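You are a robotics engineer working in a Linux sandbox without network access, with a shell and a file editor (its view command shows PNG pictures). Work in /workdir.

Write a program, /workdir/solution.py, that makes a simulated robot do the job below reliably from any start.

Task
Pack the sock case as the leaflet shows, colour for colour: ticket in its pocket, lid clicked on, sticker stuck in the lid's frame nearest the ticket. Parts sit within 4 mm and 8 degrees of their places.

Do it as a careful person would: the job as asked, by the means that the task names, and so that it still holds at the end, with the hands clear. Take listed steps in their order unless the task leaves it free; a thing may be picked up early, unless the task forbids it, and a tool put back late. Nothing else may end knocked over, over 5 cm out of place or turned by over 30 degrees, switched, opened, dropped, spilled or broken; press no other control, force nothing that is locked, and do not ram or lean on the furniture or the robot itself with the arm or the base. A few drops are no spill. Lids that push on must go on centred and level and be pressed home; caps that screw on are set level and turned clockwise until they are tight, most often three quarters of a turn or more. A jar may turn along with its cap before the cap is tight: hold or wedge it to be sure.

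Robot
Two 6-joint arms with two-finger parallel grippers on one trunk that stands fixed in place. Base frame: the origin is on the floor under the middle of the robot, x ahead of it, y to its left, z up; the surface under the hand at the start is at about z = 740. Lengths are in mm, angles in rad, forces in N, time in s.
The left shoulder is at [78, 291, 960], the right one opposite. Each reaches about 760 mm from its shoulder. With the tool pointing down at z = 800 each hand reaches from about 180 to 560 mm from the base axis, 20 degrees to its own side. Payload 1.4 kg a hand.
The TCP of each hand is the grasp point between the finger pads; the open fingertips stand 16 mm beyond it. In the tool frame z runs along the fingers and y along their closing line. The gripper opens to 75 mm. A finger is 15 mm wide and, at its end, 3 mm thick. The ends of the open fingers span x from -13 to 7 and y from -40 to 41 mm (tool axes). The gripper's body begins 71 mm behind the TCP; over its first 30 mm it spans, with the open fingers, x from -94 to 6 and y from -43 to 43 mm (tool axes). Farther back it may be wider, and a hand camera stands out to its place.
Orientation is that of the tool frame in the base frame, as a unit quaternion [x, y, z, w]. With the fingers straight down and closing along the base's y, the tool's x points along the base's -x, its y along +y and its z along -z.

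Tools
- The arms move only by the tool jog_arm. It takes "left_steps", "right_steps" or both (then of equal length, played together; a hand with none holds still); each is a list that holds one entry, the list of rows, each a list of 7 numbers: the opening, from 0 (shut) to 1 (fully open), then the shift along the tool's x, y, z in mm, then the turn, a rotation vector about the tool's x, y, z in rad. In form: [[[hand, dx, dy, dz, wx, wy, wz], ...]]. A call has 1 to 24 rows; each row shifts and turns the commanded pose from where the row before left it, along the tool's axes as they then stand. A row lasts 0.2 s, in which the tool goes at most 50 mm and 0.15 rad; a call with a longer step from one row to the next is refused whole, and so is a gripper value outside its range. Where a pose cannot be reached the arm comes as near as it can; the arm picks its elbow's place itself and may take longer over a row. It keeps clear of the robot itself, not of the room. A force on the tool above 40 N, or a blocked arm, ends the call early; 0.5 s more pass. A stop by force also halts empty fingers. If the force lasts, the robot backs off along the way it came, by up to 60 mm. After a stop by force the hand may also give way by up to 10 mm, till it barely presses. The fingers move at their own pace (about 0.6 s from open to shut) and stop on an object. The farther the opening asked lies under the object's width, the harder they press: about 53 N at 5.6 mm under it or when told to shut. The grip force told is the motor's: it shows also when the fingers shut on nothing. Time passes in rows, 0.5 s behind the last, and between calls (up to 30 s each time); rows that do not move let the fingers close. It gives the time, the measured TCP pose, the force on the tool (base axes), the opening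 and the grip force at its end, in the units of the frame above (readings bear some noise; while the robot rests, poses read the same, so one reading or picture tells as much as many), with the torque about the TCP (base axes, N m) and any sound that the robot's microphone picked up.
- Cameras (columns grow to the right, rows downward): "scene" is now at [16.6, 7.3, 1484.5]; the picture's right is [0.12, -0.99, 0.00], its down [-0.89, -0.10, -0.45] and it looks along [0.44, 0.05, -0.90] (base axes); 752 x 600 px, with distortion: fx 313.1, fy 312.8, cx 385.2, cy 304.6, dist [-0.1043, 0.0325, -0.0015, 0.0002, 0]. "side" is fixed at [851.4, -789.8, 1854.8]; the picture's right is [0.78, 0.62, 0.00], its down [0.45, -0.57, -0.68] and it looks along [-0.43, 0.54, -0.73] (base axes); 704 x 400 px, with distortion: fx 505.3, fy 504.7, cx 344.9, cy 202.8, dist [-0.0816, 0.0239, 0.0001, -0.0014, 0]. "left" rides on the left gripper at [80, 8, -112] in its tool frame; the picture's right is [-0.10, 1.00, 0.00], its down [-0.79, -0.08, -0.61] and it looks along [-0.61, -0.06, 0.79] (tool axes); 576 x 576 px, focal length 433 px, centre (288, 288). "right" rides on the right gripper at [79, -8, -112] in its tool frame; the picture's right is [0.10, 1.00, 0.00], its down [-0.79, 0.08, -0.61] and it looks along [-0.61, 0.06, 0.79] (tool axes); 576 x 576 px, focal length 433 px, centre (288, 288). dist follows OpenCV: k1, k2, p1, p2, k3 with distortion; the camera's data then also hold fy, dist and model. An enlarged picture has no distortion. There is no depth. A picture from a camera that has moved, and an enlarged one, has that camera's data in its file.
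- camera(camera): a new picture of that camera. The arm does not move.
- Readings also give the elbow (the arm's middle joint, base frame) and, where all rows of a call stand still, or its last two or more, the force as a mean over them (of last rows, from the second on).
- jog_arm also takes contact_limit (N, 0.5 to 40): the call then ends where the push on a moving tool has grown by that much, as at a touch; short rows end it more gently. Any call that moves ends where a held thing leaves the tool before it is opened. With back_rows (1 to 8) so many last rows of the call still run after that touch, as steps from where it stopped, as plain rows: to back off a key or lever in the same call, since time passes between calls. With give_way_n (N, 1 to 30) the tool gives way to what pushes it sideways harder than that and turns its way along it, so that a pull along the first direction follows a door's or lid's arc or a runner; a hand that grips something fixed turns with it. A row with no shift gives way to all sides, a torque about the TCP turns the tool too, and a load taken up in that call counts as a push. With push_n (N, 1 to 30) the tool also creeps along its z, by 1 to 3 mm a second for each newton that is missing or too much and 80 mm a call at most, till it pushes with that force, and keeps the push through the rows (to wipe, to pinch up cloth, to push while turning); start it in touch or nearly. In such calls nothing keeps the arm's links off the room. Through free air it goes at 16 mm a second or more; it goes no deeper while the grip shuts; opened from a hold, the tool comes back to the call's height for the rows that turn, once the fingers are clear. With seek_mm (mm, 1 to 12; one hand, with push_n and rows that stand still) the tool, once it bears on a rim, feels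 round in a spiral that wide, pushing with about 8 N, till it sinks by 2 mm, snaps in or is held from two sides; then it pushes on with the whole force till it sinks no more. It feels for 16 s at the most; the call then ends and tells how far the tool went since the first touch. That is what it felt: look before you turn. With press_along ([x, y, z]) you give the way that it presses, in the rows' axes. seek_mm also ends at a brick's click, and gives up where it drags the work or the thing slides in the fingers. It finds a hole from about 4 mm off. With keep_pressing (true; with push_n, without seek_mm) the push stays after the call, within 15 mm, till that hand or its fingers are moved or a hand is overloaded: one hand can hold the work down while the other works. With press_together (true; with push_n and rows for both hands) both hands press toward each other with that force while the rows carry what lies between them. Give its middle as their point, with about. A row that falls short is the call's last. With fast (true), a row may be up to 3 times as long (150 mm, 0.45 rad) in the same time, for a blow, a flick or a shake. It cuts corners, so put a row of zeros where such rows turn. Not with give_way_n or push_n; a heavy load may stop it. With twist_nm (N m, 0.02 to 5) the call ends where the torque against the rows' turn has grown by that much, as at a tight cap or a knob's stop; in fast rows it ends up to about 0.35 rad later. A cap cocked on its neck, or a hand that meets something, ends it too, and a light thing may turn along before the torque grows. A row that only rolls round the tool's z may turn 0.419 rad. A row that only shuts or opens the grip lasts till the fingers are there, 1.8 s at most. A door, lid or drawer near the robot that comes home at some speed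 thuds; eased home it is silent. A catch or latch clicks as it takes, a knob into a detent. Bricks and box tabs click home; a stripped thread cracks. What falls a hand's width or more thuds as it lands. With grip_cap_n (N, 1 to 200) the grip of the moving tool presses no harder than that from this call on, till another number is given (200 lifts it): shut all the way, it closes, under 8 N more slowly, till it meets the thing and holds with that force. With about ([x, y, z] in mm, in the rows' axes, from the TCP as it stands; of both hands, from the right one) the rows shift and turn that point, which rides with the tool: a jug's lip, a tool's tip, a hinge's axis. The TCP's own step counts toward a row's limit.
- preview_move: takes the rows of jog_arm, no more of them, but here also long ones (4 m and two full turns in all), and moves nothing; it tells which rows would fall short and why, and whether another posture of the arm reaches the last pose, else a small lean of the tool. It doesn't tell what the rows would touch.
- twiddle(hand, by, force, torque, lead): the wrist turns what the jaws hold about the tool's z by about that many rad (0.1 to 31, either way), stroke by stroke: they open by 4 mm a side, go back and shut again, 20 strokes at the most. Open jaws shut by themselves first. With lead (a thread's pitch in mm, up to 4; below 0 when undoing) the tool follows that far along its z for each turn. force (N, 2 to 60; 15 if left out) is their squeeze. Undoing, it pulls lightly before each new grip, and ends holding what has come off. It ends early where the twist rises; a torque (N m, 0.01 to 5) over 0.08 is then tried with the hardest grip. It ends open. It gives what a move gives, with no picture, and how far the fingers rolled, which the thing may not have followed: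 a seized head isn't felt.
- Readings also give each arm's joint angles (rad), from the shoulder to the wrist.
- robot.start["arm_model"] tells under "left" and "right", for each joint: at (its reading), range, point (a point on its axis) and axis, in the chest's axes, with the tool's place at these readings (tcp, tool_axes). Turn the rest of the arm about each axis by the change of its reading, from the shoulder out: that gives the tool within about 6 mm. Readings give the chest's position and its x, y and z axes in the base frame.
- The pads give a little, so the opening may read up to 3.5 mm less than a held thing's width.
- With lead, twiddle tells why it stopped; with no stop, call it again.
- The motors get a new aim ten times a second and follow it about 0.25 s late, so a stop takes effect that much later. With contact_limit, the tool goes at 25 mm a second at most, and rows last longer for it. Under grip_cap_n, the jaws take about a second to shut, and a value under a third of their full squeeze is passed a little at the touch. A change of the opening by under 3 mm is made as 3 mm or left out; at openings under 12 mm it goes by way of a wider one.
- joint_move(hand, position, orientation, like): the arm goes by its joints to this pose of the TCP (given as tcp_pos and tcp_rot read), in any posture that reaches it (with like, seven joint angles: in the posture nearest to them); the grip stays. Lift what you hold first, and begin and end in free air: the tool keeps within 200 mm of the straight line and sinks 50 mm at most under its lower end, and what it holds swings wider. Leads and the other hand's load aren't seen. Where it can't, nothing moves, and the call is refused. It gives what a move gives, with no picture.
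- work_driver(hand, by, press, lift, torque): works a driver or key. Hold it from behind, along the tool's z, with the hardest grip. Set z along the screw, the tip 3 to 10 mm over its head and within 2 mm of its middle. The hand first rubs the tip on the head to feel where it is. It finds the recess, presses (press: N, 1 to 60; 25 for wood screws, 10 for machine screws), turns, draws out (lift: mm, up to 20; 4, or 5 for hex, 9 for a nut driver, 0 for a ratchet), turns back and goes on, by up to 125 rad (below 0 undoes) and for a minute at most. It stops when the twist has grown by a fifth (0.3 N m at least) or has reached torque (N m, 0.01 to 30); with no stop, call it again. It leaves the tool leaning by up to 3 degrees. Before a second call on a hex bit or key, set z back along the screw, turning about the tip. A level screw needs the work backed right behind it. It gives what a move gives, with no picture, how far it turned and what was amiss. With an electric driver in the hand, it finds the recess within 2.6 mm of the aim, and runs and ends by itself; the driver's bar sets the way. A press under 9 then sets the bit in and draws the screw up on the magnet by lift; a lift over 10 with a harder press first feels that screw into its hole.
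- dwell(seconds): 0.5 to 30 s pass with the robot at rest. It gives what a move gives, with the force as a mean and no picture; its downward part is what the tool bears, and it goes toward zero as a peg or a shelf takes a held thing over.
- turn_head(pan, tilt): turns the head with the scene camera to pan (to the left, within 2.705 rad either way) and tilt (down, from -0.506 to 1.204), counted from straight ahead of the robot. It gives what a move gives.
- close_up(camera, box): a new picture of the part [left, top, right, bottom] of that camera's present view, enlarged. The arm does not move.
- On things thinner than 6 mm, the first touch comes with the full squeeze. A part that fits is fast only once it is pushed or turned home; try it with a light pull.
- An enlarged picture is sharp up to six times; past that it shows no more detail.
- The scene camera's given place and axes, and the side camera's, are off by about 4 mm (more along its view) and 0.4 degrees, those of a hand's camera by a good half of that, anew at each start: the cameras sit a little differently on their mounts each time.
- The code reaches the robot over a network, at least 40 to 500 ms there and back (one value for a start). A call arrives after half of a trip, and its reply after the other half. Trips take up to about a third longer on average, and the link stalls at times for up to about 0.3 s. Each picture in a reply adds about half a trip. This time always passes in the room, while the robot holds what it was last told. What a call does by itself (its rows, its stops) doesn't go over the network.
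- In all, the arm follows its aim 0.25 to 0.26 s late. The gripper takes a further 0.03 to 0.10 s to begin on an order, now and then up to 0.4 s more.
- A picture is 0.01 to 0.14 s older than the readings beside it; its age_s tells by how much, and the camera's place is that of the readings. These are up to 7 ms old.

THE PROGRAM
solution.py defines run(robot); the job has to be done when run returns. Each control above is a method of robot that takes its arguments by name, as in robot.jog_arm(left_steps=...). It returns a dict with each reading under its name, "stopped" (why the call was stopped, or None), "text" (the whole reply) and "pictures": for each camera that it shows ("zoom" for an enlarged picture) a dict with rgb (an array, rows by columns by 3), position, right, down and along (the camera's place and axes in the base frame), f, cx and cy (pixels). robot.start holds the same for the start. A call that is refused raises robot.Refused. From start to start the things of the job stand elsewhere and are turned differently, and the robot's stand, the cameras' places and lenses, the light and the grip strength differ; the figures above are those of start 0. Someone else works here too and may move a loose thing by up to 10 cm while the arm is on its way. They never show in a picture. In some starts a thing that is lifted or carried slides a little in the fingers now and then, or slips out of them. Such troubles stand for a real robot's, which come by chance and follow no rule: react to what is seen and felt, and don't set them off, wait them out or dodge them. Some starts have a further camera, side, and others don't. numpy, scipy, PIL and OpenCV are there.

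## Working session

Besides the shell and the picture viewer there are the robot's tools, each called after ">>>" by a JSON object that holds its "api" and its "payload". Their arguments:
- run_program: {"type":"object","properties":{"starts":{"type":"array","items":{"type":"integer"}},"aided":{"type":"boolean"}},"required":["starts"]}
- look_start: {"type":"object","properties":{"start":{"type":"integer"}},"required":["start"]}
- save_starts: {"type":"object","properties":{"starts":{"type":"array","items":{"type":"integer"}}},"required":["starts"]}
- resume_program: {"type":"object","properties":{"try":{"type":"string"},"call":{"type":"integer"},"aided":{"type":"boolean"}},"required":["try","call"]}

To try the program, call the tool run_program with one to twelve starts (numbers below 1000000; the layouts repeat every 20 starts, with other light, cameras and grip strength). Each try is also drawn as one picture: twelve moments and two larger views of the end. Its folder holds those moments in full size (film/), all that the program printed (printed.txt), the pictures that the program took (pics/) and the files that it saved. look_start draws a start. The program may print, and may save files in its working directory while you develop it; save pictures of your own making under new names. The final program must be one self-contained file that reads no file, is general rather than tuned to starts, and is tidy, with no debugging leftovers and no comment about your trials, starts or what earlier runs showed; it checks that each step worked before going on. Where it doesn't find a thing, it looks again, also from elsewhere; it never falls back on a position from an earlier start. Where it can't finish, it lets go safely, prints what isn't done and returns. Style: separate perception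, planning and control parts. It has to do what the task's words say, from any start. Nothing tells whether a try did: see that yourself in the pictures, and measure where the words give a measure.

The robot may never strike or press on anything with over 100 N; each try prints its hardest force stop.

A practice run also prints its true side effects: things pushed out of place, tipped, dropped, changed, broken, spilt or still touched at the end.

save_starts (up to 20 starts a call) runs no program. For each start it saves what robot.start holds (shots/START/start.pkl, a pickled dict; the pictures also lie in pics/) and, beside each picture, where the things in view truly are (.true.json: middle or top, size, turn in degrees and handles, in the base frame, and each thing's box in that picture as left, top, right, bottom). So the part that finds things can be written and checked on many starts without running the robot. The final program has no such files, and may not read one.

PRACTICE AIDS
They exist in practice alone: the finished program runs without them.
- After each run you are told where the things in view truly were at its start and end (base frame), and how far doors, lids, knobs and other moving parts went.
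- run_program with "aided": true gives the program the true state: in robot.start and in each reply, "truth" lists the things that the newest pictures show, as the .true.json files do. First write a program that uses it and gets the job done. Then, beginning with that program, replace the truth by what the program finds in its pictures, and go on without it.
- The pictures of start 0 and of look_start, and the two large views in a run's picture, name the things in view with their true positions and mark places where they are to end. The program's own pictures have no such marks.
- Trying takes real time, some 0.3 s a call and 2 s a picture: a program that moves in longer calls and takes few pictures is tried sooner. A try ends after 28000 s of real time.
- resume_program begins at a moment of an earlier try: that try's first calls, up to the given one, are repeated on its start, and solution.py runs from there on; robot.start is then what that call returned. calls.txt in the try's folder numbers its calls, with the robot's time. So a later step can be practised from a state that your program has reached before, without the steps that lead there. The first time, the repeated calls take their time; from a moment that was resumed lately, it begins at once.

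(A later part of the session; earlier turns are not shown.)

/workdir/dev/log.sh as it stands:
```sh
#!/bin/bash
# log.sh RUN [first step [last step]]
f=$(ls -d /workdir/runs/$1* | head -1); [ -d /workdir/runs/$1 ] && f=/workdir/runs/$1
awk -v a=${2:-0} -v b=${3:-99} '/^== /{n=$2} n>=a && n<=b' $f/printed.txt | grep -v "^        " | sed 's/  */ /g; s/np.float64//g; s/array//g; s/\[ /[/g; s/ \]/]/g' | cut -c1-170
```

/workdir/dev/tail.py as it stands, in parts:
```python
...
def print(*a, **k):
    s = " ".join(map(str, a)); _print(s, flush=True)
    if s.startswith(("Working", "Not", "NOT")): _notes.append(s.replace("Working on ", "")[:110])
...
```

```bash
cd /workdir; dev/log.sh 031_start36 0 4 | grep -v "settle\|  cal\|offsets\|fingers" | cut -c1-130 | head -120
```

```text
== 0 the things found and within reach 0.0
 find case [455.5 -7.1 737.3 0. 0. -0.2] 0.94
 find rack [275.5 -306.8 749. 0. 0. -0.2] 0.89
 find lid [455.4 -317.7 749. 0. 0. -0.1] 1.0
 find sticker's block [272.7 -36.6 749. 0. 0. -0.1] 0.57
 rolls [('tea', 313, 249), ('whi', 528, 235), ('tea', 396, 300), ('red', 238, 184), ('yel', 280, 353), ('whi', 481, 420), ('blu', 
 cal [355.1 57.7 934.8] 0.8 173 [6.3 -10.5 0.5 -1.3 0.6 0.7]
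 cal [367.3 -14. 896.5] 0.82 163 [2.9 0.1 1.9 0.2 -0.2 0.1]
 cal [441.7 87.3 911.9] 0.79 166 [-3.1 1.6 1.1 0. 0.4 0.1]
 cal [380.3 37.8 896.5] 0.77 158 [-0. -1.6 0.1 -0.3 0.2 0.]
 cal [352.4 -71.1 933.9] 0.9 192 [13.2 0.4 3.4 -1.5 -1.4 1.9]
 cal [365.4 -0. 895.6] 0.89 176 [1.6 0.8 2. 0. -0.1 -0.]
 cal [441.7 -103.2 910.9] 0.78 163 [-2.3 -0.8 -0.5 0. 0.4 0.]
 cal [378.1 -51.8 895.6] 0.9 183 [-1.2 1.1 -1.2 0. 0.3 0.1]
== 1 the long divider in its place 90.4
 find case [448.8 -7. 749. 0. 0. -0.2] 0.97
 find rack [275.4 -306.7 749. 0. 0. -0.2] 0.89
 plan long divider right 1.0 pitch 5
 sight rack 0.68 240 [-2.2 3.5 0.7 -0.5 0.8 0.]
 racked 0.86 76 [0.1 0.1 0. -0. 0.1 0.1]
 gap 0.9 [0.8 -0. -0.2 -0. 0. -0.3]
 held 1.0 45 [0.3 -3.1 0.9 -0.3 -0.4 0.1] | 1.0 48 [0.6 -3.4 0.9 -0.6 -0.5 0.1]
 sight case 0.82 131 [0.6 1.7 0.3 0.3 0.2 0.1]
 at [-0. 3.6 39.9] [-5.6 -0.1 0.3] [0.7 2.7 3.6]
 at [0.4 -0.1 40.6] [-0.8 -0.3 0.3] [-8.7 -4.9 -0.3]
 sight case 0.83 111 [0.7 1. 0.6 0.2 0.2 0.1]
 at [-1.1 1.4 39.9] [-0.9 -0.3 0.3] [-8.7 -4.9 -0.3]
 at [-0.2 1.4 30.1] [-0.3 0.3 -0.1] [0.7 0.3 6.]
 at [-0.2 1. 16.7] [-0.3 0.5 -0.1] [0.7 0.9 12.3]
 at [-0.1 4.3 24.1] [-0.4 -0.2 0.5] [6.8 3.4 -1.3]
 at [-3.5 6.2 4.9] [-1.4 0.5 0.3] [-0.6 0. 8.9]
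 find case [449.8 -13.3 749. 0. 0. 0.5] 0.92
 seated 0.65 [0.4 -2.9 25.8 12.6 0.1 -0.1] 51.9 [-66, 64, -65]
 find case [449.8 -13.3 749. 0. 0. 0.5] 0.91
 seated 0.66 [0.4 -2.9 25.8 12.6 0.1 -0.1] 51.9 [-50, 65, -67]
 find case [449.9 -13.4 749. 0. 0. 0.5] 0.92
 plan long divider left 1.0 pitch 17
 sight case 0.78 124 [-0.3 -1.2 -0.4 0. 0.2 -0.]
 racked 0.61 83 [2.1 0.4 -0.4 0.2 0.3 -1.]
 gap 0.9 [0. 0.9 0.5 -0.2 0. -0.]
 held 0.65 16 [0.1 6. -3.9 0.3 -0.5 0.3] | 0.87 60 [-1.3 13. -12. 1.6 0.9 -0.2]
 sight case 0.61 107 [-0.8 -0.3 -2.2 0.1 -0.3 0.3]
 at [-0.8 4.3 43.] [-5.6 -0.3 0.2] [1.9 1.2 4.3]
 at [-0.3 3.3 43.] [-1.7 -0.7 -0.3] [-6.6 2.3 0.8]
 sight case 0.68 109 [-1.3 -0.7 -2.6 0.2 -0.3 0.2]
 at [0.3 4.1 43.4] [-1.7 -0.7 -0.3] [-6.6 2.3 0.8]
 at [1.5 3.4 19.7] [-1. 0. 1.] [0.6 -2.4 2.3]
 at [1.6 3.7 -4.1] [-0.7 -0.2 0.8] [-0.1 -0.6 6.7]
 find case [450.4 -11.8 749. 0. 0. 0.5] 0.94
 seated 0.76 [1.1 -1.2 5.3 -1.7 0.2 0.5] 9.0 [85, -60, 30]
== 2 the long divider in its place 272.7
 find case [450.3 -11.8 749. 0. 0. 0.5] 0.95
 find rack [275.7 -306.8 749. 0. 0. -0.1] 0.89
 plan long divider right 1.0 pitch 5
 sight rack 0.62 184 [-2. 3.3 -0.2 -0.2 0.5 0.2]
 racked 0.84 95 [-0.1 -0. 0. 0. 0.3 0.]
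 gap 1.2 [-1. 0.3 0.5 -0.1 0. -0.1]
 held 1.0 48 [0.2 -2.6 1. -0.4 -0.1 0.] | 1.0 51 [0.3 -2.9 1.5 -1.1 -0.2 0.1]
 sight case 0.84 164 [0.1 1.6 -0.5 0.2 0.3 0.1]
 at [-0.2 4.7 38.3] [-5.4 -0.3 0.3] [0. 0.1 2.3]
 at [1.2 -0.5 37.6] [-0.1 -0.4 0.2] [-5.4 -3.4 -0.4]
 sight case 0.89 125 [0.1 1. -0.1 0.1 0.2 0.]
 at [-0.8 0.8 37.4] [-0.2 -0.5 0.4] [-5.4 -3.4 -0.4]
 at [0.2 1.7 23.6] [-0.1 -0.1 0.2] [-0.6 0.8 1.3]
 at [-0.3 2. 1.3] [-0.1 -0.1 0.2] [0.3 2.6 7.2]
 find case [450.3 -11.9 749. 0. 0. 0.5] 0.98
 seated 0.8 [0.9 0.4 1.2 -0. 0.2 -0.] 1.7 [101, -57, -58]
== 3 the short divider in its place 343.6
 find case [450.3 -11.8 749. 0. 0. 0.5] 0.98
 find rack [275.9 -306.9 749. 0. 0. -0.2] 0.78
 plan short divider right 1.0 pitch 10
 sight rack 0.7 203 [-1.9 2.1 -0.1 -0.6 0.4 0.2]
 racked 0.83 78 [-0. 0.4 0.1 -0.2 0.1 0.1]
 gap 1.2 [1.1 -0.7 -1.1 -0.2 0.5 -0.1]
 held 0.72 26 [-0. -2.6 1.1 -0.3 0.1 -0.] | 0.72 27 [-0.1 -2.5 1. -0.2 0.2 -0.1]
 sight case 0.82 105 [-0.3 1.6 1.4 0.3 -0.2 0.1]
 at [-0.9 2.7 39.3] [-7.6 0.1 -0.2] [1.3 0.5 0.8]
 at [2. 0.8 41.6] [-0.9 -0.5 0.3] [-6.3 -6.6 -0.5]
 sight case 0.92 114 [-1.3 1.1 0.7 0. -0.1 0.1]
 at [2.1 1.4 41.6] [-1. -0.7 0.3] [-6.3 -6.6 -0.5]
 at [0. 3.1 11.5] [-0.5 -0.1 -0.] [-2.1 -4.3 0.]
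 at [0.8 2.7 1.9] [-0.5 -0.2 0.1] [0.4 -1. 6.9]
 find case [450.2 -11.8 749. 0. 0. 0.5] 0.99
 seated 0.84 [0.2 -0. 0.3 0.1 0. -0.2] 0.6 [82, 79, 46]
== 4 the short divider in its place 411.4
 find case [450.3 -11.7 749. 0. 0. 0.5] 0.98
 find rack [275.7 -307. 749. 0. 0. -0.2] 0.7
 plan short divider right 1.0 pitch 5
 sight rack 0.72 176 [-2.6 2.9 0.4 -0.2 0.9 0.1]
 racked 0.89 63 [-0.2 0.9 -0.2 0. 0.2 0.]
 gap 1.2 [0.1 -0.1 0.6 -0.2 0. -0.2]
 held 0.62 18 [-0.3 -2.7 0.6 -0.2 -0. 0.] | 0.62 20 [-0.3 -2.6 0.3 0.2 -0.4 -0.]
 sight case 0.98 192 [-0.8 0.7 -0.2 -0.1 -0.1 -0.]
 at [0.4 3.4 37.1] [-7.5 0.1 0.2] [1.5 0.7 1.1]
 at [3.5 0.7 42.1] [-0.9 -0.4 0.1] [-7.5 -5.7 1.7]
 sight case 0.97 154 [-2.1 0.4 -0.6 -0.2 0.2 0.]
 at [3.2 1.2 41.5] [-1.1 -0.4 0.] [-7.5 -5.7 1.7]
 at [2.7 0.3 26.5] [0. -0.3 0.1] [-6.6 -6.2 11.9]
 at [1.9 -0.5 26.1] [0.5 -1.2 -0.] [-6.2 -4.8 11.2]
 at [1.1 1. 25.2] [0.5 -1. -0.1] [-4.9 -3.4 9.8]
Working on the short divider in its place: the short divider doesn't go down
 find case [451.1 -12.3 749. 0. 0. 0.5] 0.99
 held 0.42 -6 [-0.1 -6.7 2.1 -0.7 0.1 -0.] | 0.49 8 [-0.3 -6.8 2.7 -1.2 0.7 -0.1]
 sight case 0.97 189 [-0.7 0.6 -0.7 -0.2 -0. 0.]
 at [-0.7 3. 38.] [-7. -0.3 -0.1] [-4.1 -3.5 -0.5]
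 at [-1.4 0.5 38.4] [-0.5 -0.4 0.2] [-6.9 -4.5 0.2]
 sight case 0.98 146 [-1.6 0.6 -0.6 -0.3 0.2 -0.]
 at [-1.6 1.1 37.3] [-0.7 -0.5 0.2] [-6.9 -4.5 0.2]
 at [1. 2.4 26.4] [-0.1 -0.4 -0.] [2. -0.5 7.3]
 at [0.6 1.9 25.2] [-0.3 -0.6 0.1] [-5.3 -6.2 5.1]
 at [-0.6 3.4 25.8] [-0.3 -0.8 -0.1] [-5.8 -5.7 4.4]
Working on the short divider in its place: the short divider doesn't go down
 find case [450.8 -12.3 749. 0. 0. 0.5] 0.99
 held 0.56 4 [-0.2 -6.5 2.1 -0.7 0.2 -0.] | 0.65 19 [-0.3 -6.6 2.8 -1.3 0.9 -0.1]
 sight case 0.97 185 [-0.6 0.9 0.3 -0.1 -0.1 -0.]
 at [-0.2 5.1 38.4] [-7.5 0.1 -0.] [0.4 -1. 2.9]
 at [-0.9 0.1 37.2] [-0.4 -0.2 0.] [-5.7 -4.3 0.]
 sight case 0.98 142 [-1.7 0.4 0.1 -0.3 0.1 -0.]
 at [-0.5 1. 37.1] [-0.6 -0.4 0.] [-5.7 -4.3 0.]
 at [2.8 3.9 19.1] [-0.4 -0.8 -0.1] [-2.7 -4.5 4.8]
```

```bash
cd /workdir; for d in runs/027_* runs/031_*; do echo -n "$(basename $d) "; grep -E "^  seated" $d/printed.txt | sed -E 's/ +/ /g; s/\[ /[/g' | awk '{print}' | python3 -c "
import sys,re
o=[]
for l in sys.stdin:
    m=re.match(r' seated ([\d.]+) \[(.*?)\] ([\d.]+)',l); v=m[2].split()
    o.append(m[3] if float(m[3])<3.5 else '%s(%s|%s)'%(m[3],m[1],' '.join(v)))
print(' '.join(o))"; done; sed -n 1,122p src/d_shapes.py
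```

```text
027_start1 2.7 2.9 2.2 0.8 1.6 1.1
027_start11 53.5(0.62|1. -3.6 29.2 11.7 0.2 0.) 53.5(0.62|1. -3.6 29.2 11.7 0.2 0.1) 10.3(0.77|1.6 2.8 8. -0.8 0.3 -0.5) 10.3(0.77|1.6 2.9 8. -0.9 0.3 -0.5) 3.1 2.1 3.9(0.87|1.8 0.3 1.8 -0.7 0.3 0.4) 1.3 1.3
027_start15 2.6 3.6(0.82|1.5 0. -0.3 0.9 0.3 0.6) 1.7 2.3 3.8(0.9|0.4 -0.1 -0.9 1.7 0.1 0.5)
027_start2 2.7 1.6 2.0 4.3(0.84|2.7 -0.1 -2.8 -0. 0.5 0.1) 8.2(0.92|1.5 0.6 -7.3 0.5 0.2 0.)
027_start3 3.4 2.0 1.6 1.9 2.3
027_start5 1.5 2.8 3.2 0.9 8.3(0.85|2.6 0.7 -7. 0.5 0.5 -0.1) 4.9(0.9|1.5 0.5 4.2 -0.4 0.4 -0.2)
031_start21 1.7 1.8 4.0(0.88|1.7 0.2 2. 1.1 0.3 0.2) 4.2(0.88|1.8 0.1 1.5 1.3 0.3 -0.1) 1.2 5.2(0.94|1. -0. 5. 0.2 0.3 0.)
031_start29 1.6 1.9 2.1 3.2 6.4(0.91|0.2 0.8 -5.9 0.3 -0. -0.1)
031_start31 2.3 2.4 1.9 1.3 0.8 2.3
031_start35 46.5(0.69|0. -1.9 22.9 11.5 0. -0.1) 46.5(0.69|0. -1.9 22.8 11.5 0. -0.1) 47.0(0.68|-0.2 -2. 22. 12.1 -0. -0.1) 47.2(0.69|-0.2 -2.1 22. 12.2 -0. -0.1) 47.0(0.66|-0.4 -1.9 20.9 12.7 -0.1 -0.1) 44.8(0.76|1.2 1.3 18.8 13. 0.2 0.1) 2.1 2.1 1.7 8.7(0.86|0.3 1.2 -8. 0.4 0.1 -0.4) 7.5(0.92|-0.9 1.3 -6.4 0.6 -0.1 -0.3) 4.1(0.96|-1.2 0.1 -3.5 0.3 -0.4 -0.1)
031_start36 51.9(0.65|0.4 -2.9 25.8 12.6 0.1 -0.1) 51.9(0.66|0.4 -2.9 25.8 12.6 0.1 -0.1) 9.0(0.76|1.1 -1.2 5.3 -1.7 0.2 0.5) 1.7 0.6
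031_start37 2.4 1.7 1.5 2.0 1.7
031_start38 1.7 3.3 4.8(0.87|2. 0.3 1.3 1.9 0.4 -0.) 4.0(0.81|0.5 -0.2 2. 1.2 0.1 -0.3) 1.3
031_start39 2.9 2.1 2.5 1.2 3.7(0.81|1.3 0.3 -3.1 0.2 0.2 -0.1)
# ---------------------------------------------------------------------------------------------
# The things of the job. Each frame stands on the thing's underside, in its middle; the case's
# x points from the ticket pocket to the back wall, and a card's x is its normal.
# ---------------------------------------------------------------------------------------------

TABLE, MAT, MAT_EDGE = 740.0, 749.0, 108.0
CASE_INNER, CASE_OUTER, CASE_FLANGE = (86.05, 114.9), (88.8, 117.85), (95.15, 124.15)
CASE_FOOT, CASE_FLOOR, CASE_RIM, FLANGE_TOP, FLANGE_FOOT = 3.5, 4.0, 51.0, 40.2, 38.8
POCKET_FRONT, POCKET_HALF, POCKET_TOP = -110.95, 31.15, 29.0
SLOT_X, SLOT_HALF = (-107.7, -103.9), 27.3
POCKET = shift(np.mean(SLOT_X), 0, CASE_FLOOR)


def side_edge(axis, sign, half, z, falling, trim=8.0, step=5.0):
    """The edge along one side of a level rectangle."""
    out, along = np.eye(3)[axis] * sign, np.eye(3)[1 - axis] * half[1 - axis]
    middle = out * half[axis] + Z * z
    return edge(middle - along, middle + along, out * falling, step, trim)


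def silhouette(axis, sign, eye, candidates):
    """Of stacked rectangles (half sizes, height), the one that outlines this side."""
    return max(candidates, key=lambda c: (c[0][axis] - sign * eye[axis]) / max(eye[2] - c[1], 1))


def case_edges(eye):
    layers = [(CASE_OUTER, CASE_RIM), (CASE_FLANGE, FLANGE_TOP), (CASE_FLANGE, FLANGE_FOOT),
              (CASE_OUTER, CASE_FOOT)]
    edges = []
    for axis, sign in itertools.product((0, 1), (1, -1)):
        outline = side_edge(axis, sign, *silhouette(axis, sign, eye, layers), 1)
        if (axis, sign) == (0, -1):
            outline = outline[np.abs(outline[:, 1]) > POCKET_HALF + 8]
        edges += [outline, side_edge(axis, sign, CASE_INNER, CASE_RIM, -1, step=8.0)]
    if (eye[0] + CASE_FLANGE[0]) * (FLANGE_TOP - POCKET_TOP) < 6 * (eye[2] - FLANGE_TOP):
        for x, falling in zip(SLOT_X, (X, -X)):
            edges.append(edge((x, -SLOT_HALF, POCKET_TOP), (x, SLOT_HALF, POCKET_TOP), falling, 5, 3))
        for y in (-POCKET_HALF, POCKET_HALF):
            edges.append(edge((-102, y, POCKET_TOP), (POCKET_FRONT, y, POCKET_TOP), Y * np.sign(y), 2, 1.5))
    if eye[0] > POCKET_FRONT:
        edges.append(edge((POCKET_FRONT, -POCKET_HALF, POCKET_TOP),
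                          (POCKET_FRONT, POCKET_HALF, POCKET_TOP), -X, 5, 3))
    return np.vstack(edges)


CASE = Shape(case_edges, whiteness, 0.04)


def moved_edges(edges, T):
    R = T[:3, :3].T
    return np.hstack([apply(T, edges[:, :3]), edges[:, 3:6] @ R, edges[:, 6:9] @ R])


def box_outline(eye, low, high, step=4.0, trim=1.5):
    """The edges of a box that part a face seen from the eye from one that isn't."""
    bounds, edges = np.array([low, high], float), []
    for (a, b), i, j in itertools.product(((0, 1), (0, 2), (1, 2)), (0, 1), (0, 1)):
        seen_a, seen_b = ((eye[k] - bounds[n, k]) * (2 * n - 1) > 0 for k, n in ((a, i), (b, j)))
        if seen_a != seen_b:
            ends = bounds.copy()
            ends[:, a], ends[:, b] = bounds[i, a], bounds[j, b]
            out = np.eye(3)[a] * (2 * i - 1) + np.eye(3)[b] * (2 * j - 1)
            edges.append(edge(*ends, out, step, min(trim, np.abs(ends[1] - ends[0]).max() / 4)))
    return np.vstack(edges)


class Card:
    """A divider or the ticket: its size, its slot in the rack and how it shows in pictures."""

    def __init__(self, name, length, height, slot, insets, depth, racked, held):
        self.name, self.length, self.height, self.slot = name, length, height, slot
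        self.in_rack = shift(slot, 0, RACK_FLOOR)
        self.insets, self.depth = insets, depth
        self.low, self.high = np.array([-1, -length / 2, 0]), np.array([1, length / 2, height])
        self.racked = Shape(self.racked_edges, racked, 0.04)
        self.held = Shape(self.held_edges, held, 0.04)
        self.top = Shape(self.top_edges, held, 0.04)

    def held_edges(self, eye):
        """The outline, in which the short edges across the card count as much as long ones."""
        outline = box_outline(eye, self.low, self.high, 2.0)
        across = np.abs(outline[:, 3]) > 0.5
        return np.vstack([outline[~across]] + [outline[across]] * 5)

    def top_edges(self, eye):
        outline = self.held_edges(eye)
        return outline[outline[:, 2] > self.height - 15]

    def corners(self):
        return np.array(list(itertools.product(*zip(self.low, self.high))))

    def racked_edges(self, eye):
        outline = box_outline(eye, self.low, self.high, 3.0)
        clear = (np.abs(outline[:, 1]) > RACK_HALF[1] + 8) | (outline[:, 2] > RACK_TOP - RACK_FLOOR)
        top = [edge((x, self.low[1], self.height), (x, self.high[1], self.height), X * x, 7, 2)
               for x in (-1, 1)]
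        ends = [edge((-0.3, y, self.height), (0.3, y, self.height), Y * y, 0.3) for y in (self.low[1], self.high[1])]
        return np.vstack([outline[clear & (outline[:, 2] < self.height)]] + top + ends)


RACK_HALF, RACK_TOP, RACK_FLOOR = (72.5, 60.0), 18.0, 4.0
LONG_DIVIDERS = [Card("long divider", 228.0, 42.0, x, (30, 42), 17, tan, warmth) for x in (62.5, 37.5)]
SHORT_DIVIDERS = [Card("short divider", 169.0, 42.0, x, (28,), 17, tan, warmth) for x in (12.5, -12.5, -37.5)]
TICKET = Card("ticket", 52.0, 66.0, -62.5, (24,), 14, whiteness, whiteness)


def rack_shape(cards):
    """The rack with these dividers in it."""
    slots = [card.slot for card in cards]
    grooves = [edge((card.slot + x, -RACK_HALF[1], RACK_TOP), (card.slot + x, RACK_HALF[1], RACK_TOP),
                    -X * x, 8, 4) for card in LONG_DIVIDERS + SHORT_DIVIDERS for x in (-1.2, 1.2)]

    def edges(eye):
        parts = [moved_edges(card.racked_edges(apply(inverse(card.in_rack), eye)), card.in_rack)
                 for card in cards]
        base = np.vstack([box_outline(eye, (-RACK_HALF[0], -RACK_HALF[1], 0), (*RACK_HALF, RACK_TOP))] + grooves)
        clear = (base[:, 0] > max(slots, default=-np.inf) + 28) | (base[:, 0] < min(slots, default=0) - 28)
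        return np.vstack(parts + [base[clear]])

    return Shape(edges, tan, 0.04)
```

```bash
cd /workdir; wc -l src/*.py; ls; ls runs 2>/dev/null | tail -12; cat dev/log.sh
```

```text
    93 src/a_geometry.py
    71 src/b_kinematics.py
   255 src/c_view.py
   179 src/d_shapes.py
   211 src/e_rolls.py
    57 src/f_calibration.py
   243 src/g_planning.py
   304 src/h_control.py
   276 src/j_bench.py
   149 src/k_job.py
   191 src/l_cards.py
   187 src/m_rolls.py
   187 src/n_lid.py
    68 src/o_run.py
  2471 total
__pycache__
dev
pics
runs
shots
solution.py
src
start0
view
030_start11
030_start15
030_start2
030_start4
031_start21
031_start29
031_start31
031_start35
031_start36
031_start37
031_start38
031_start39
#!/bin/bash
# log.sh RUN [first step [last step]]
f=$(ls -d /workdir/runs/$1* | head -1); [ -d /workdir/runs/$1 ] && f=/workdir/runs/$1
awk -v a=${2:-0} -v b=${3:-99} '/^== /{n=$2} n>=a && n<=b' $f/printed.txt | grep -v "^        " | sed 's/  */ /g; s/np.float64//g; s/array//g; s/\[ /[/g; s/ \]/]/g' | cut -c1-170
```

```bash
cd /workdir; cat src/a_geometry.py src/b_kinematics.py src/c_view.py
```

```text
"""Packs the sock case as its leaflet shows: dividers, rolls, ticket, lid and sticker.

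Lengths are in mm and poses are 4 x 4 matrices in the base frame. The file has four parts:
geometry, perception, planning and control; the steps of the job come last.
"""
import itertools

import cv2
import numpy as np
from scipy import ndimage
from scipy.optimize import least_squares
from scipy.signal import fftconvolve
from scipy.spatial.transform import Rotation

# =============================================================================================
# Geometry
# =============================================================================================

X, Y, Z = np.eye(3)
DEG = np.pi / 180


def rot(vector):
    return Rotation.from_rotvec(np.asarray(vector, float)).as_matrix()


def rotvec(R):
    return Rotation.from_matrix(R).as_rotvec()


def skew(v):
    return np.array([[0, -v[2], v[1]], [v[2], 0, -v[0]], [-v[1], v[0], 0]])


def pose(R=None, p=None):
    T = np.eye(4)
    if R is not None:
        T[:3, :3] = R
    if p is not None:
        T[:3, 3] = p
    return T


def shift(x=0.0, y=0.0, z=0.0):
    return pose(p=(x, y, z))


def turn(vector):
    return pose(rot(vector))


def level(x, y, z, yaw=0.0):
    return pose(rot(Z * yaw), (x, y, z))


def inverse(T):
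    return pose(T[:3, :3].T, -T[:3, :3].T @ T[:3, 3])


def apply(T, points):
    return np.asarray(points, float) @ T[:3, :3].T + T[:3, 3]


def heading(T):
    return np.arctan2(T[1, 0], T[0, 0])


def difference(A, B):
    """The twist (shift, turn about A's origin, in base axes) that takes pose A to pose B."""
    return np.r_[B[:3, 3] - A[:3, 3], rotvec(B[:3, :3] @ A[:3, :3].T)]


def displaced(T, twist):
    return pose(rot(twist[3:]) @ T[:3, :3], T[:3, 3] + twist[:3])


def carry(offset):
    """Matrix that restates a twist about a point as a twist about that point plus offset."""
    M = np.eye(6)
    M[:3, 3:] = -skew(offset)
    return M


def orthonormal(R):
    u, _, v = np.linalg.svd(R)
    return u @ v


def tool(yaw=0.0, pitch=0.0, roll=0.0):
    """Fingers down, pointing away from the camera's side by pitch; yaw 0 has the camera at -x."""
    return turn(Z * yaw) @ pose(np.diag([-1.0, 1.0, -1.0])) @ turn(-Y * pitch) @ turn(X * roll)


class Kinematics:
    """Closed-form model of an arm, in the right arm's sense of joint angles; it takes arrays too."""

    SHOULDER, UPPER, WRIST = 20.0, 264.2, 74.1
    FOREARM = np.array([-60.2, 0.0, 244.9])
    HAND = np.array([44.1, 0.0, 166.4])
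    BEND = np.arctan2(-FOREARM[0], FOREARM[2])

    def __init__(self, model):
        self.base = np.array([60.0, np.sign(model["point"][0][1]) * 300.0, 960.0])
        self.limits = np.array(model["range"])[[0, 1, 3, 4, 5, 6]] - np.c_[[0, 0, 0, 0, 1, 0]] * np.pi / 2
        if self.base[1] > 0:
            self.limits[[0, 4, 5]] = -self.limits[[0, 4, 5], ::-1]
        self.limits[2, 0] = self.BEND + 0.27

    def links(self, q):
        offsets = (self.base, X * self.SHOULDER, Z * self.UPPER, self.FOREARM, Z * self.WRIST, 0 * Z)
        planes = ((0, 1), (2, 0), (2, 0), (2, 0), (1, 2), (0, 1))
        T, frames = np.eye(4), []
        for offset, (i, j), angle in zip(offsets, planes, np.moveaxis(q, -1, 0)):
            step = np.tile(pose(p=offset), angle.shape + (1, 1))
            step[..., i, i] = step[..., j, j] = np.cos(angle)
            step[..., j, i], step[..., i, j] = np.sin(angle), -np.sin(angle)
            T = T @ step
            frames.append(T)
        return frames

    def forward(self, q):
        return self.links(q)[-1] @ pose(p=self.HAND)

    def jacobian(self, q, point=(0, 0, 0)):
        """Twist of the tool, about a point of the tool, for each joint."""
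        frames = self.links(q)
        at = frames[-1] @ np.r_[self.HAND + point, 1]
        axes = np.stack([T[..., :3, k] for T, k in zip(frames, (2, 1, 1, 1, 0, 2))], -1)
        levers = np.stack([at[..., :3] - T[..., :3, 3] for T in frames], -1)
        return np.concatenate([np.cross(axes, levers, axis=-2), axes], -2)

    def solve(self, T):
        """Joint angles for a pose; out of reach the elbow lies straight."""
        R = T[..., :3, :3]
        wrist = T[..., :3, 3] - R @ self.HAND - self.base
        swing = np.arctan2(wrist[..., 1], wrist[..., 0])
        c, s = np.cos(swing)[..., None], np.sin(swing)[..., None]
        outward, sideways = c * R[..., 0, :] + s * R[..., 1, :], c * R[..., 1, :] - s * R[..., 0, :]
        lean = np.arctan2(outward[..., 2], R[..., 2, 2]) % (2 * np.pi)
        r = np.hypot(wrist[..., 0], wrist[..., 1]) - self.SHOULDER - self.WRIST * np.sin(lean)
        h = wrist[..., 2] - self.WRIST * np.cos(lean)
        a, b = self.UPPER, np.linalg.norm(self.FOREARM)
        fold = np.arccos(np.clip((r * r + h * h - a * a - b * b) / (2 * a * b), -1, 1))
        shoulder = np.arctan2(r, h) - np.arctan2(b * np.sin(fold), a + b * np.cos(fold))
        elbow = fold + self.BEND
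        return np.stack([swing, shoulder, elbow, lean - shoulder - elbow,
                         np.arcsin(np.clip(-sideways[..., 2], -1, 1)),
                         np.arctan2(sideways[..., 0], sideways[..., 1])], -1)

    def readings(self, q):
        """Joint angles as the robot gives them."""
        q = q * ((-1, 1, 1, 1, -1, -1) if self.base[1] > 0 else 1)
        return [*q[:2].tolist(), 0.0, *(q[2:] + (0, 0, np.pi / 2, 0)).tolist()]

    def spare_reach(self, q):
        """How much farther the wrist can go from the shoulder."""
        length = self.UPPER + np.linalg.norm(self.FOREARM)
        return length * (np.cos((self.limits[2, 0] - self.BEND) / 2) - np.cos((q[..., 2] - self.BEND) / 2))

    def room(self, q):
        """The least distance of any joint from its limits."""
        return np.minimum(q - self.limits[:, 0], self.limits[:, 1] - q).min(-1)


# =============================================================================================
# Perception: pictures and edge fitting
# =============================================================================================


class View:
    """A picture with its camera's pose and its white; the mask marks what is known to be covered."""

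    def __init__(self, picture, white=None):
        self.rgb, self.white = np.asarray(picture["rgb"]), white
        axes = np.array([picture["right"], picture["down"], picture["along"]], float).T
        self.reported = pose(orthonormal(axes), picture["position"])
        self.T = self.reported
        self.f = np.array([picture["f"], picture.get("fy", picture["f"])], float)
        self.centre = np.array([picture["cx"], picture["cy"]], float)
        self.k = np.array(picture.get("dist", np.zeros(5)), float)
        self.size = np.array(self.rgb.shape[1::-1])
        self.mask = np.zeros(self.rgb.shape[:2], np.uint8)
        self._maps = {}

    @property
    def eye(self):
        return self.T[:3, 3]

    def project(self, points):
        local = (np.asarray(points) - self.eye) @ self.T[:3, :3]
        n = local[..., :2] / np.maximum(local[..., 2:], 1.0)
        if self.k.any():
            r2 = np.minimum((n * n).sum(-1, keepdims=True), 3.0)
            n = n * (1 + self.k[0] * r2 + self.k[1] * r2 * r2)
        return n * self.f + self.centre

    def shows(self, uv, margin=3):
        inside = ((uv > margin) & (uv < self.size - margin)).all(-1)
        pixel = np.clip(uv, 0, self.size - 1).astype(int)
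        return inside & (self.mask[pixel[..., 1], pixel[..., 0]] == 0)

    def cover(self, points, grow=5):
        """Masks the convex body that these points span."""
        hull = cv2.convexHull(np.clip(self.project(points), -2e4, 2e4).astype(np.int32))
        cv2.fillConvexPoly(self.mask, hull, 1)
        cv2.polylines(self.mask, [hull], True, 1, max(1, 2 * grow))

    def feature(self, kind):
        if kind not in self._maps:
            self._maps[kind] = kind(cv2.GaussianBlur(self.rgb.astype(np.float32), (0, 0), 0.6))
        return self._maps[kind]

    def sample(self, image, points):
        return read_pixels(image, self.project(points))


def read_pixels(image, uv):
    grid = (uv - 0.5).astype(np.float32).reshape(-1, uv.shape[-2], 2)
    values = cv2.remap(image, grid, None, cv2.INTER_LINEAR, borderMode=cv2.BORDER_REPLICATE)
    return values.reshape(uv.shape[:-1] + image.shape[2:])


def whiteness(rgb):
    return np.log(rgb.min(-1) + 8)


def paper(rgb):
    """Whiteness without the thin dark lines of print."""
    return ndimage.grey_closing(whiteness(rgb), 15)


def brightness(rgb):
    return np.log(rgb.mean(-1) + 8)


def warmth(rgb):
    return np.log((rgb[..., 0] + 15) / (rgb[..., 2] + 15))


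def tan(rgb):
    return np.log(rgb[..., 0] + 8) + 0.5 * warmth(rgb)


def blueness(rgb):
    return -warmth(rgb)


def edge(a, b, falling, step=4.0, trim=0.0):
    """Samples (point, direction, way in which the feature falls) along a straight edge."""
    a, b = np.asarray(a, float), np.asarray(b, float)
    length = np.linalg.norm(b - a)
    count = max(2, int((length - 2 * trim) / step) + 1)
    along = np.linspace(trim, length - trim, count)[:, None]
    direction = (b - a) / length
    return np.hstack([a + along * direction, np.tile(np.r_[direction, falling], (count, 1))])


def project_edges(view, edges, T):
    """Base points, pixels and pixel normals (toward the falling side) of edge samples."""
    points = apply(T, edges[:, :3])
    uv = view.project(points)
    tangent = view.project(points + edges[:, 3:6] @ T[:3, :3].T) - uv
    falling = view.project(points + edges[:, 6:9] @ T[:3, :3].T) - uv
    normal = np.c_[-tangent[:, 1], tangent[:, 0]]
    normal /= np.linalg.norm(normal, axis=1, keepdims=True) + 1e-9
    return points, uv, normal * np.where((normal * falling).sum(1) < 0, -1, 1)[:, None]


def edge_offsets(image, uv, normal, reach, contrast):
    """How far along each normal the nearest clear fall of the image lies (NaN for none)."""
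    steps = np.arange(-reach - 2, reach + 2.5)
    across = uv[:, None] + steps[None, :, None] * normal[:, None]
    tangent = normal[:, None, ::-1] * [-1, 1]
    profile = sum(read_pixels(image, across + k * tangent) for k in (-2, 0, 2)) / 3
    fall = profile[:, :-2] - profile[:, 2:]
    middle, steps = fall[:, 1:-1], steps[2:-2]
    peak = (middle >= fall[:, :-2]) & (middle > fall[:, 2:]) & (middle > contrast)
    score = np.where(peak, np.sqrt(np.abs(middle)) * (1 - 0.6 * (steps / reach) ** 2), 0)
    best, row = score.argmax(1), np.arange(len(uv))
    a, b, c = fall[row, best], fall[row, best + 1], fall[row, best + 2]
    offset = steps[best] + 0.5 * (a - c) / np.minimum(a - 2 * b + c, -1e-6)
    return np.where(score.max(1) > 0, offset, np.nan)


class Shape:
    """A thing's visible edges as a function of the eye's place in the thing's frame."""

    def __init__(self, edges, feature, contrast=0.05):
        self.edges, self.feature, self.contrast = edges, feature, contrast

    def seen_from(self, view, T):
        return self.edges(apply(inverse(T), view.eye))


class Fit:
    """A fitted pose and its twist covariance, with how many of the edges in view agree."""

    def __init__(self, T, cov, count, total, surprise):
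        self.T, self.cov, self.count = T, cov, count
        self.share = count / max(total, 1)
        self.score = count - (total - count) / 2 - surprise


def refine(views, shape, T0, root, x=None, reaches=(8, 5, 3, 2, 2), noise=1.0):
    """Fits the pose displaced(T0, root @ x), x standard normal, to the edges in the views."""
    x = np.zeros(root.shape[1]) if x is None else x.copy()
    for reach in reaches:
        T = displaced(T0, root @ x)
        rows, offsets = [], []
        for view in views:
            points, uv, normal = project_edges(view, shape.seen_from(view, T), T)
            shown = view.shows(uv)
            if not shown.any():
                continue
            points, uv, normal = points[shown], uv[shown], normal[shown]
            slope = np.stack([((view.project(points + 0.1 * axis) - uv) * normal).sum(1) * 10
                              for axis in np.eye(3)], 1)
            rows.append(np.hstack([slope, np.cross(points - T[:3, 3], slope)]) @ root)
            offsets.append(edge_offsets(view.feature(shape.feature), uv, normal, reach,
                                        shape.contrast))
        if not rows:
            return Fit(T, root @ root.T, 0, 0, np.inf)
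        offsets = np.concatenate(offsets)
        found = np.isfinite(offsets)
        J, r = np.vstack(rows)[found], offsets[found]
        step = np.zeros_like(x)
        for scale in np.geomspace(reach, max(0.5, reach / 6), 6):
            weight = 1 / (1 + ((r - J @ step) / scale) ** 2) ** 2 / noise ** 2
            information = J.T @ (J * weight[:, None]) + np.eye(len(x))
            step = np.linalg.solve(information, J.T @ (weight * r) - x)
        x += step
    count = int((np.abs(r - J @ step) < 1).sum())
    cov = root @ np.linalg.solve(information, root.T)
    return Fit(displaced(T0, root @ x), cov, count, len(offsets), x @ x)


def edge_distances(view, shape, bins=12):
    """For each direction of fall, every pixel's distance from an edge that falls that way."""
    key = (shape.feature, shape.contrast)
    if key not in view._maps:
        image = view.feature(shape.feature)
        dx, dy = (cv2.Sobel(image, cv2.CV_32F, *order) / 4 for order in ((1, 0), (0, 1)))
        gain = 200 / shape.contrast
        ridge = cv2.Canny(*(np.clip(d * gain, -3e4, 3e4).astype(np.int16) for d in (dx, dy)),
                          300, 500, L2gradient=True) > 0
        way = np.arctan2(-dy, -dx)
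        view._maps[key] = np.stack([cv2.distanceTransform(
            (~(ridge & (np.cos(way - 2 * np.pi * k / bins) > np.cos(1.5 * np.pi / bins)))
             ).astype(np.uint8), cv2.DIST_L2, 3) for k in range(bins)])
    return view._maps[key]


def search(view, shape, T0, root, draws=6000, keep=4, first=14.0):
    """Annealed random search for the x (as in refine) whose edges lie nearest the picture's."""
    rng = np.random.default_rng(0)
    distances = edge_distances(view, shape)
    edges = shape.seen_from(view, T0)
    edges = edges[np.linspace(0, len(edges) - 1, min(len(edges), 110)).astype(int)]
    points, uv, normal = project_edges(view, edges, T0)
    ways = edges[:, 3:6] @ T0[:3, :3].T
    tangent = view.project(points + ways) - uv
    ways *= np.sign(tangent[:, 0] * normal[:, 1] - tangent[:, 1] * normal[:, 0])[:, None]

    def cost(xs, limit):
        twists = xs @ root.T
        turns = Rotation.from_rotvec(twists[:, 3:]).as_matrix().transpose(0, 2, 1)
        moved = (points - T0[:3, 3]) @ turns + (T0[:3, 3] + twists[:, None, :3])
        at = view.project(moved)
        way = view.project(moved + ways @ turns) - at
        angle = np.arctan2(way[..., 0], -way[..., 1]) / (2 * np.pi) * len(distances)
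        pixel = np.clip(at, 0, view.size - 1).astype(int)
        gap = distances[np.round(angle).astype(int) % len(distances), pixel[..., 1], pixel[..., 0]]
        miss = np.where(view.shows(at), np.minimum(gap / limit, 1), 0.6)
        return miss.mean(1) + 0.002 * (xs * xs).sum(1)

    xs = rng.normal(size=(draws, root.shape[1]))
    slope = np.stack([(view.project(apply(displaced(T0, 0.01 * column), edges[:, :3])) - uv)
                      .ravel() * 100 for column in root.T], 1) / np.sqrt(len(edges))
    stiffness = slope.T @ slope
    for limit in np.geomspace(first, 3, 6):
        order = np.argsort(cost(xs, limit))
        seeds = distinct(xs[order[:600]], stiffness, limit / 2, 40)
        cov = np.linalg.inv(stiffness / (limit / 3) ** 2 + 4 * np.eye(len(stiffness)))
        noise = rng.normal(size=(len(seeds), 50, len(cov))) @ np.linalg.cholesky(cov).T
        noise[:, 0] = 0
        xs = (seeds[:, None] + noise).reshape(-1, len(cov))
    return distinct(xs[np.argsort(cost(xs, 3))[:600]], stiffness, 4, keep)


def distinct(xs, metric, apart, count):
    """The first few of xs that lie more than apart from each other."""
    chosen = []
    while len(xs) and len(chosen) < count:
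        chosen.append(xs[0])
        gap = xs - xs[0]
        xs = xs[((gap @ metric) * gap).sum(1) > apart ** 2]
    return np.array(chosen)


def locate(view, shape, T0, root, **options):
    """Searches for a shape round a pose and returns the best refined fit."""
    fits = [refine([view], shape, T0, root, x, reaches=(6, 4, 3, 2, 2))
            for x in search(view, shape, T0, root, **options)]
    return max(fits, key=lambda fit: fit.score)


def spread(x=0.0, y=0.0, z=0.0, roll=0.0, pitch=0.0, yaw=0.0, axes=None):
    """Square root of a twist covariance, from deviations in mm and degrees along some axes."""
    sigma = np.array([x, y, z, roll * DEG, pitch * DEG, yaw * DEG])
    root = np.diag(sigma)[:, sigma > 0]
    return root if axes is None else np.kron(np.eye(2), axes[:3, :3]) @ root


def combined(*roots):
    """Square root of the sum of some covariances."""
    u, sigma, _ = np.linalg.svd(np.hstack(roots), full_matrices=False)
    return u * sigma
```

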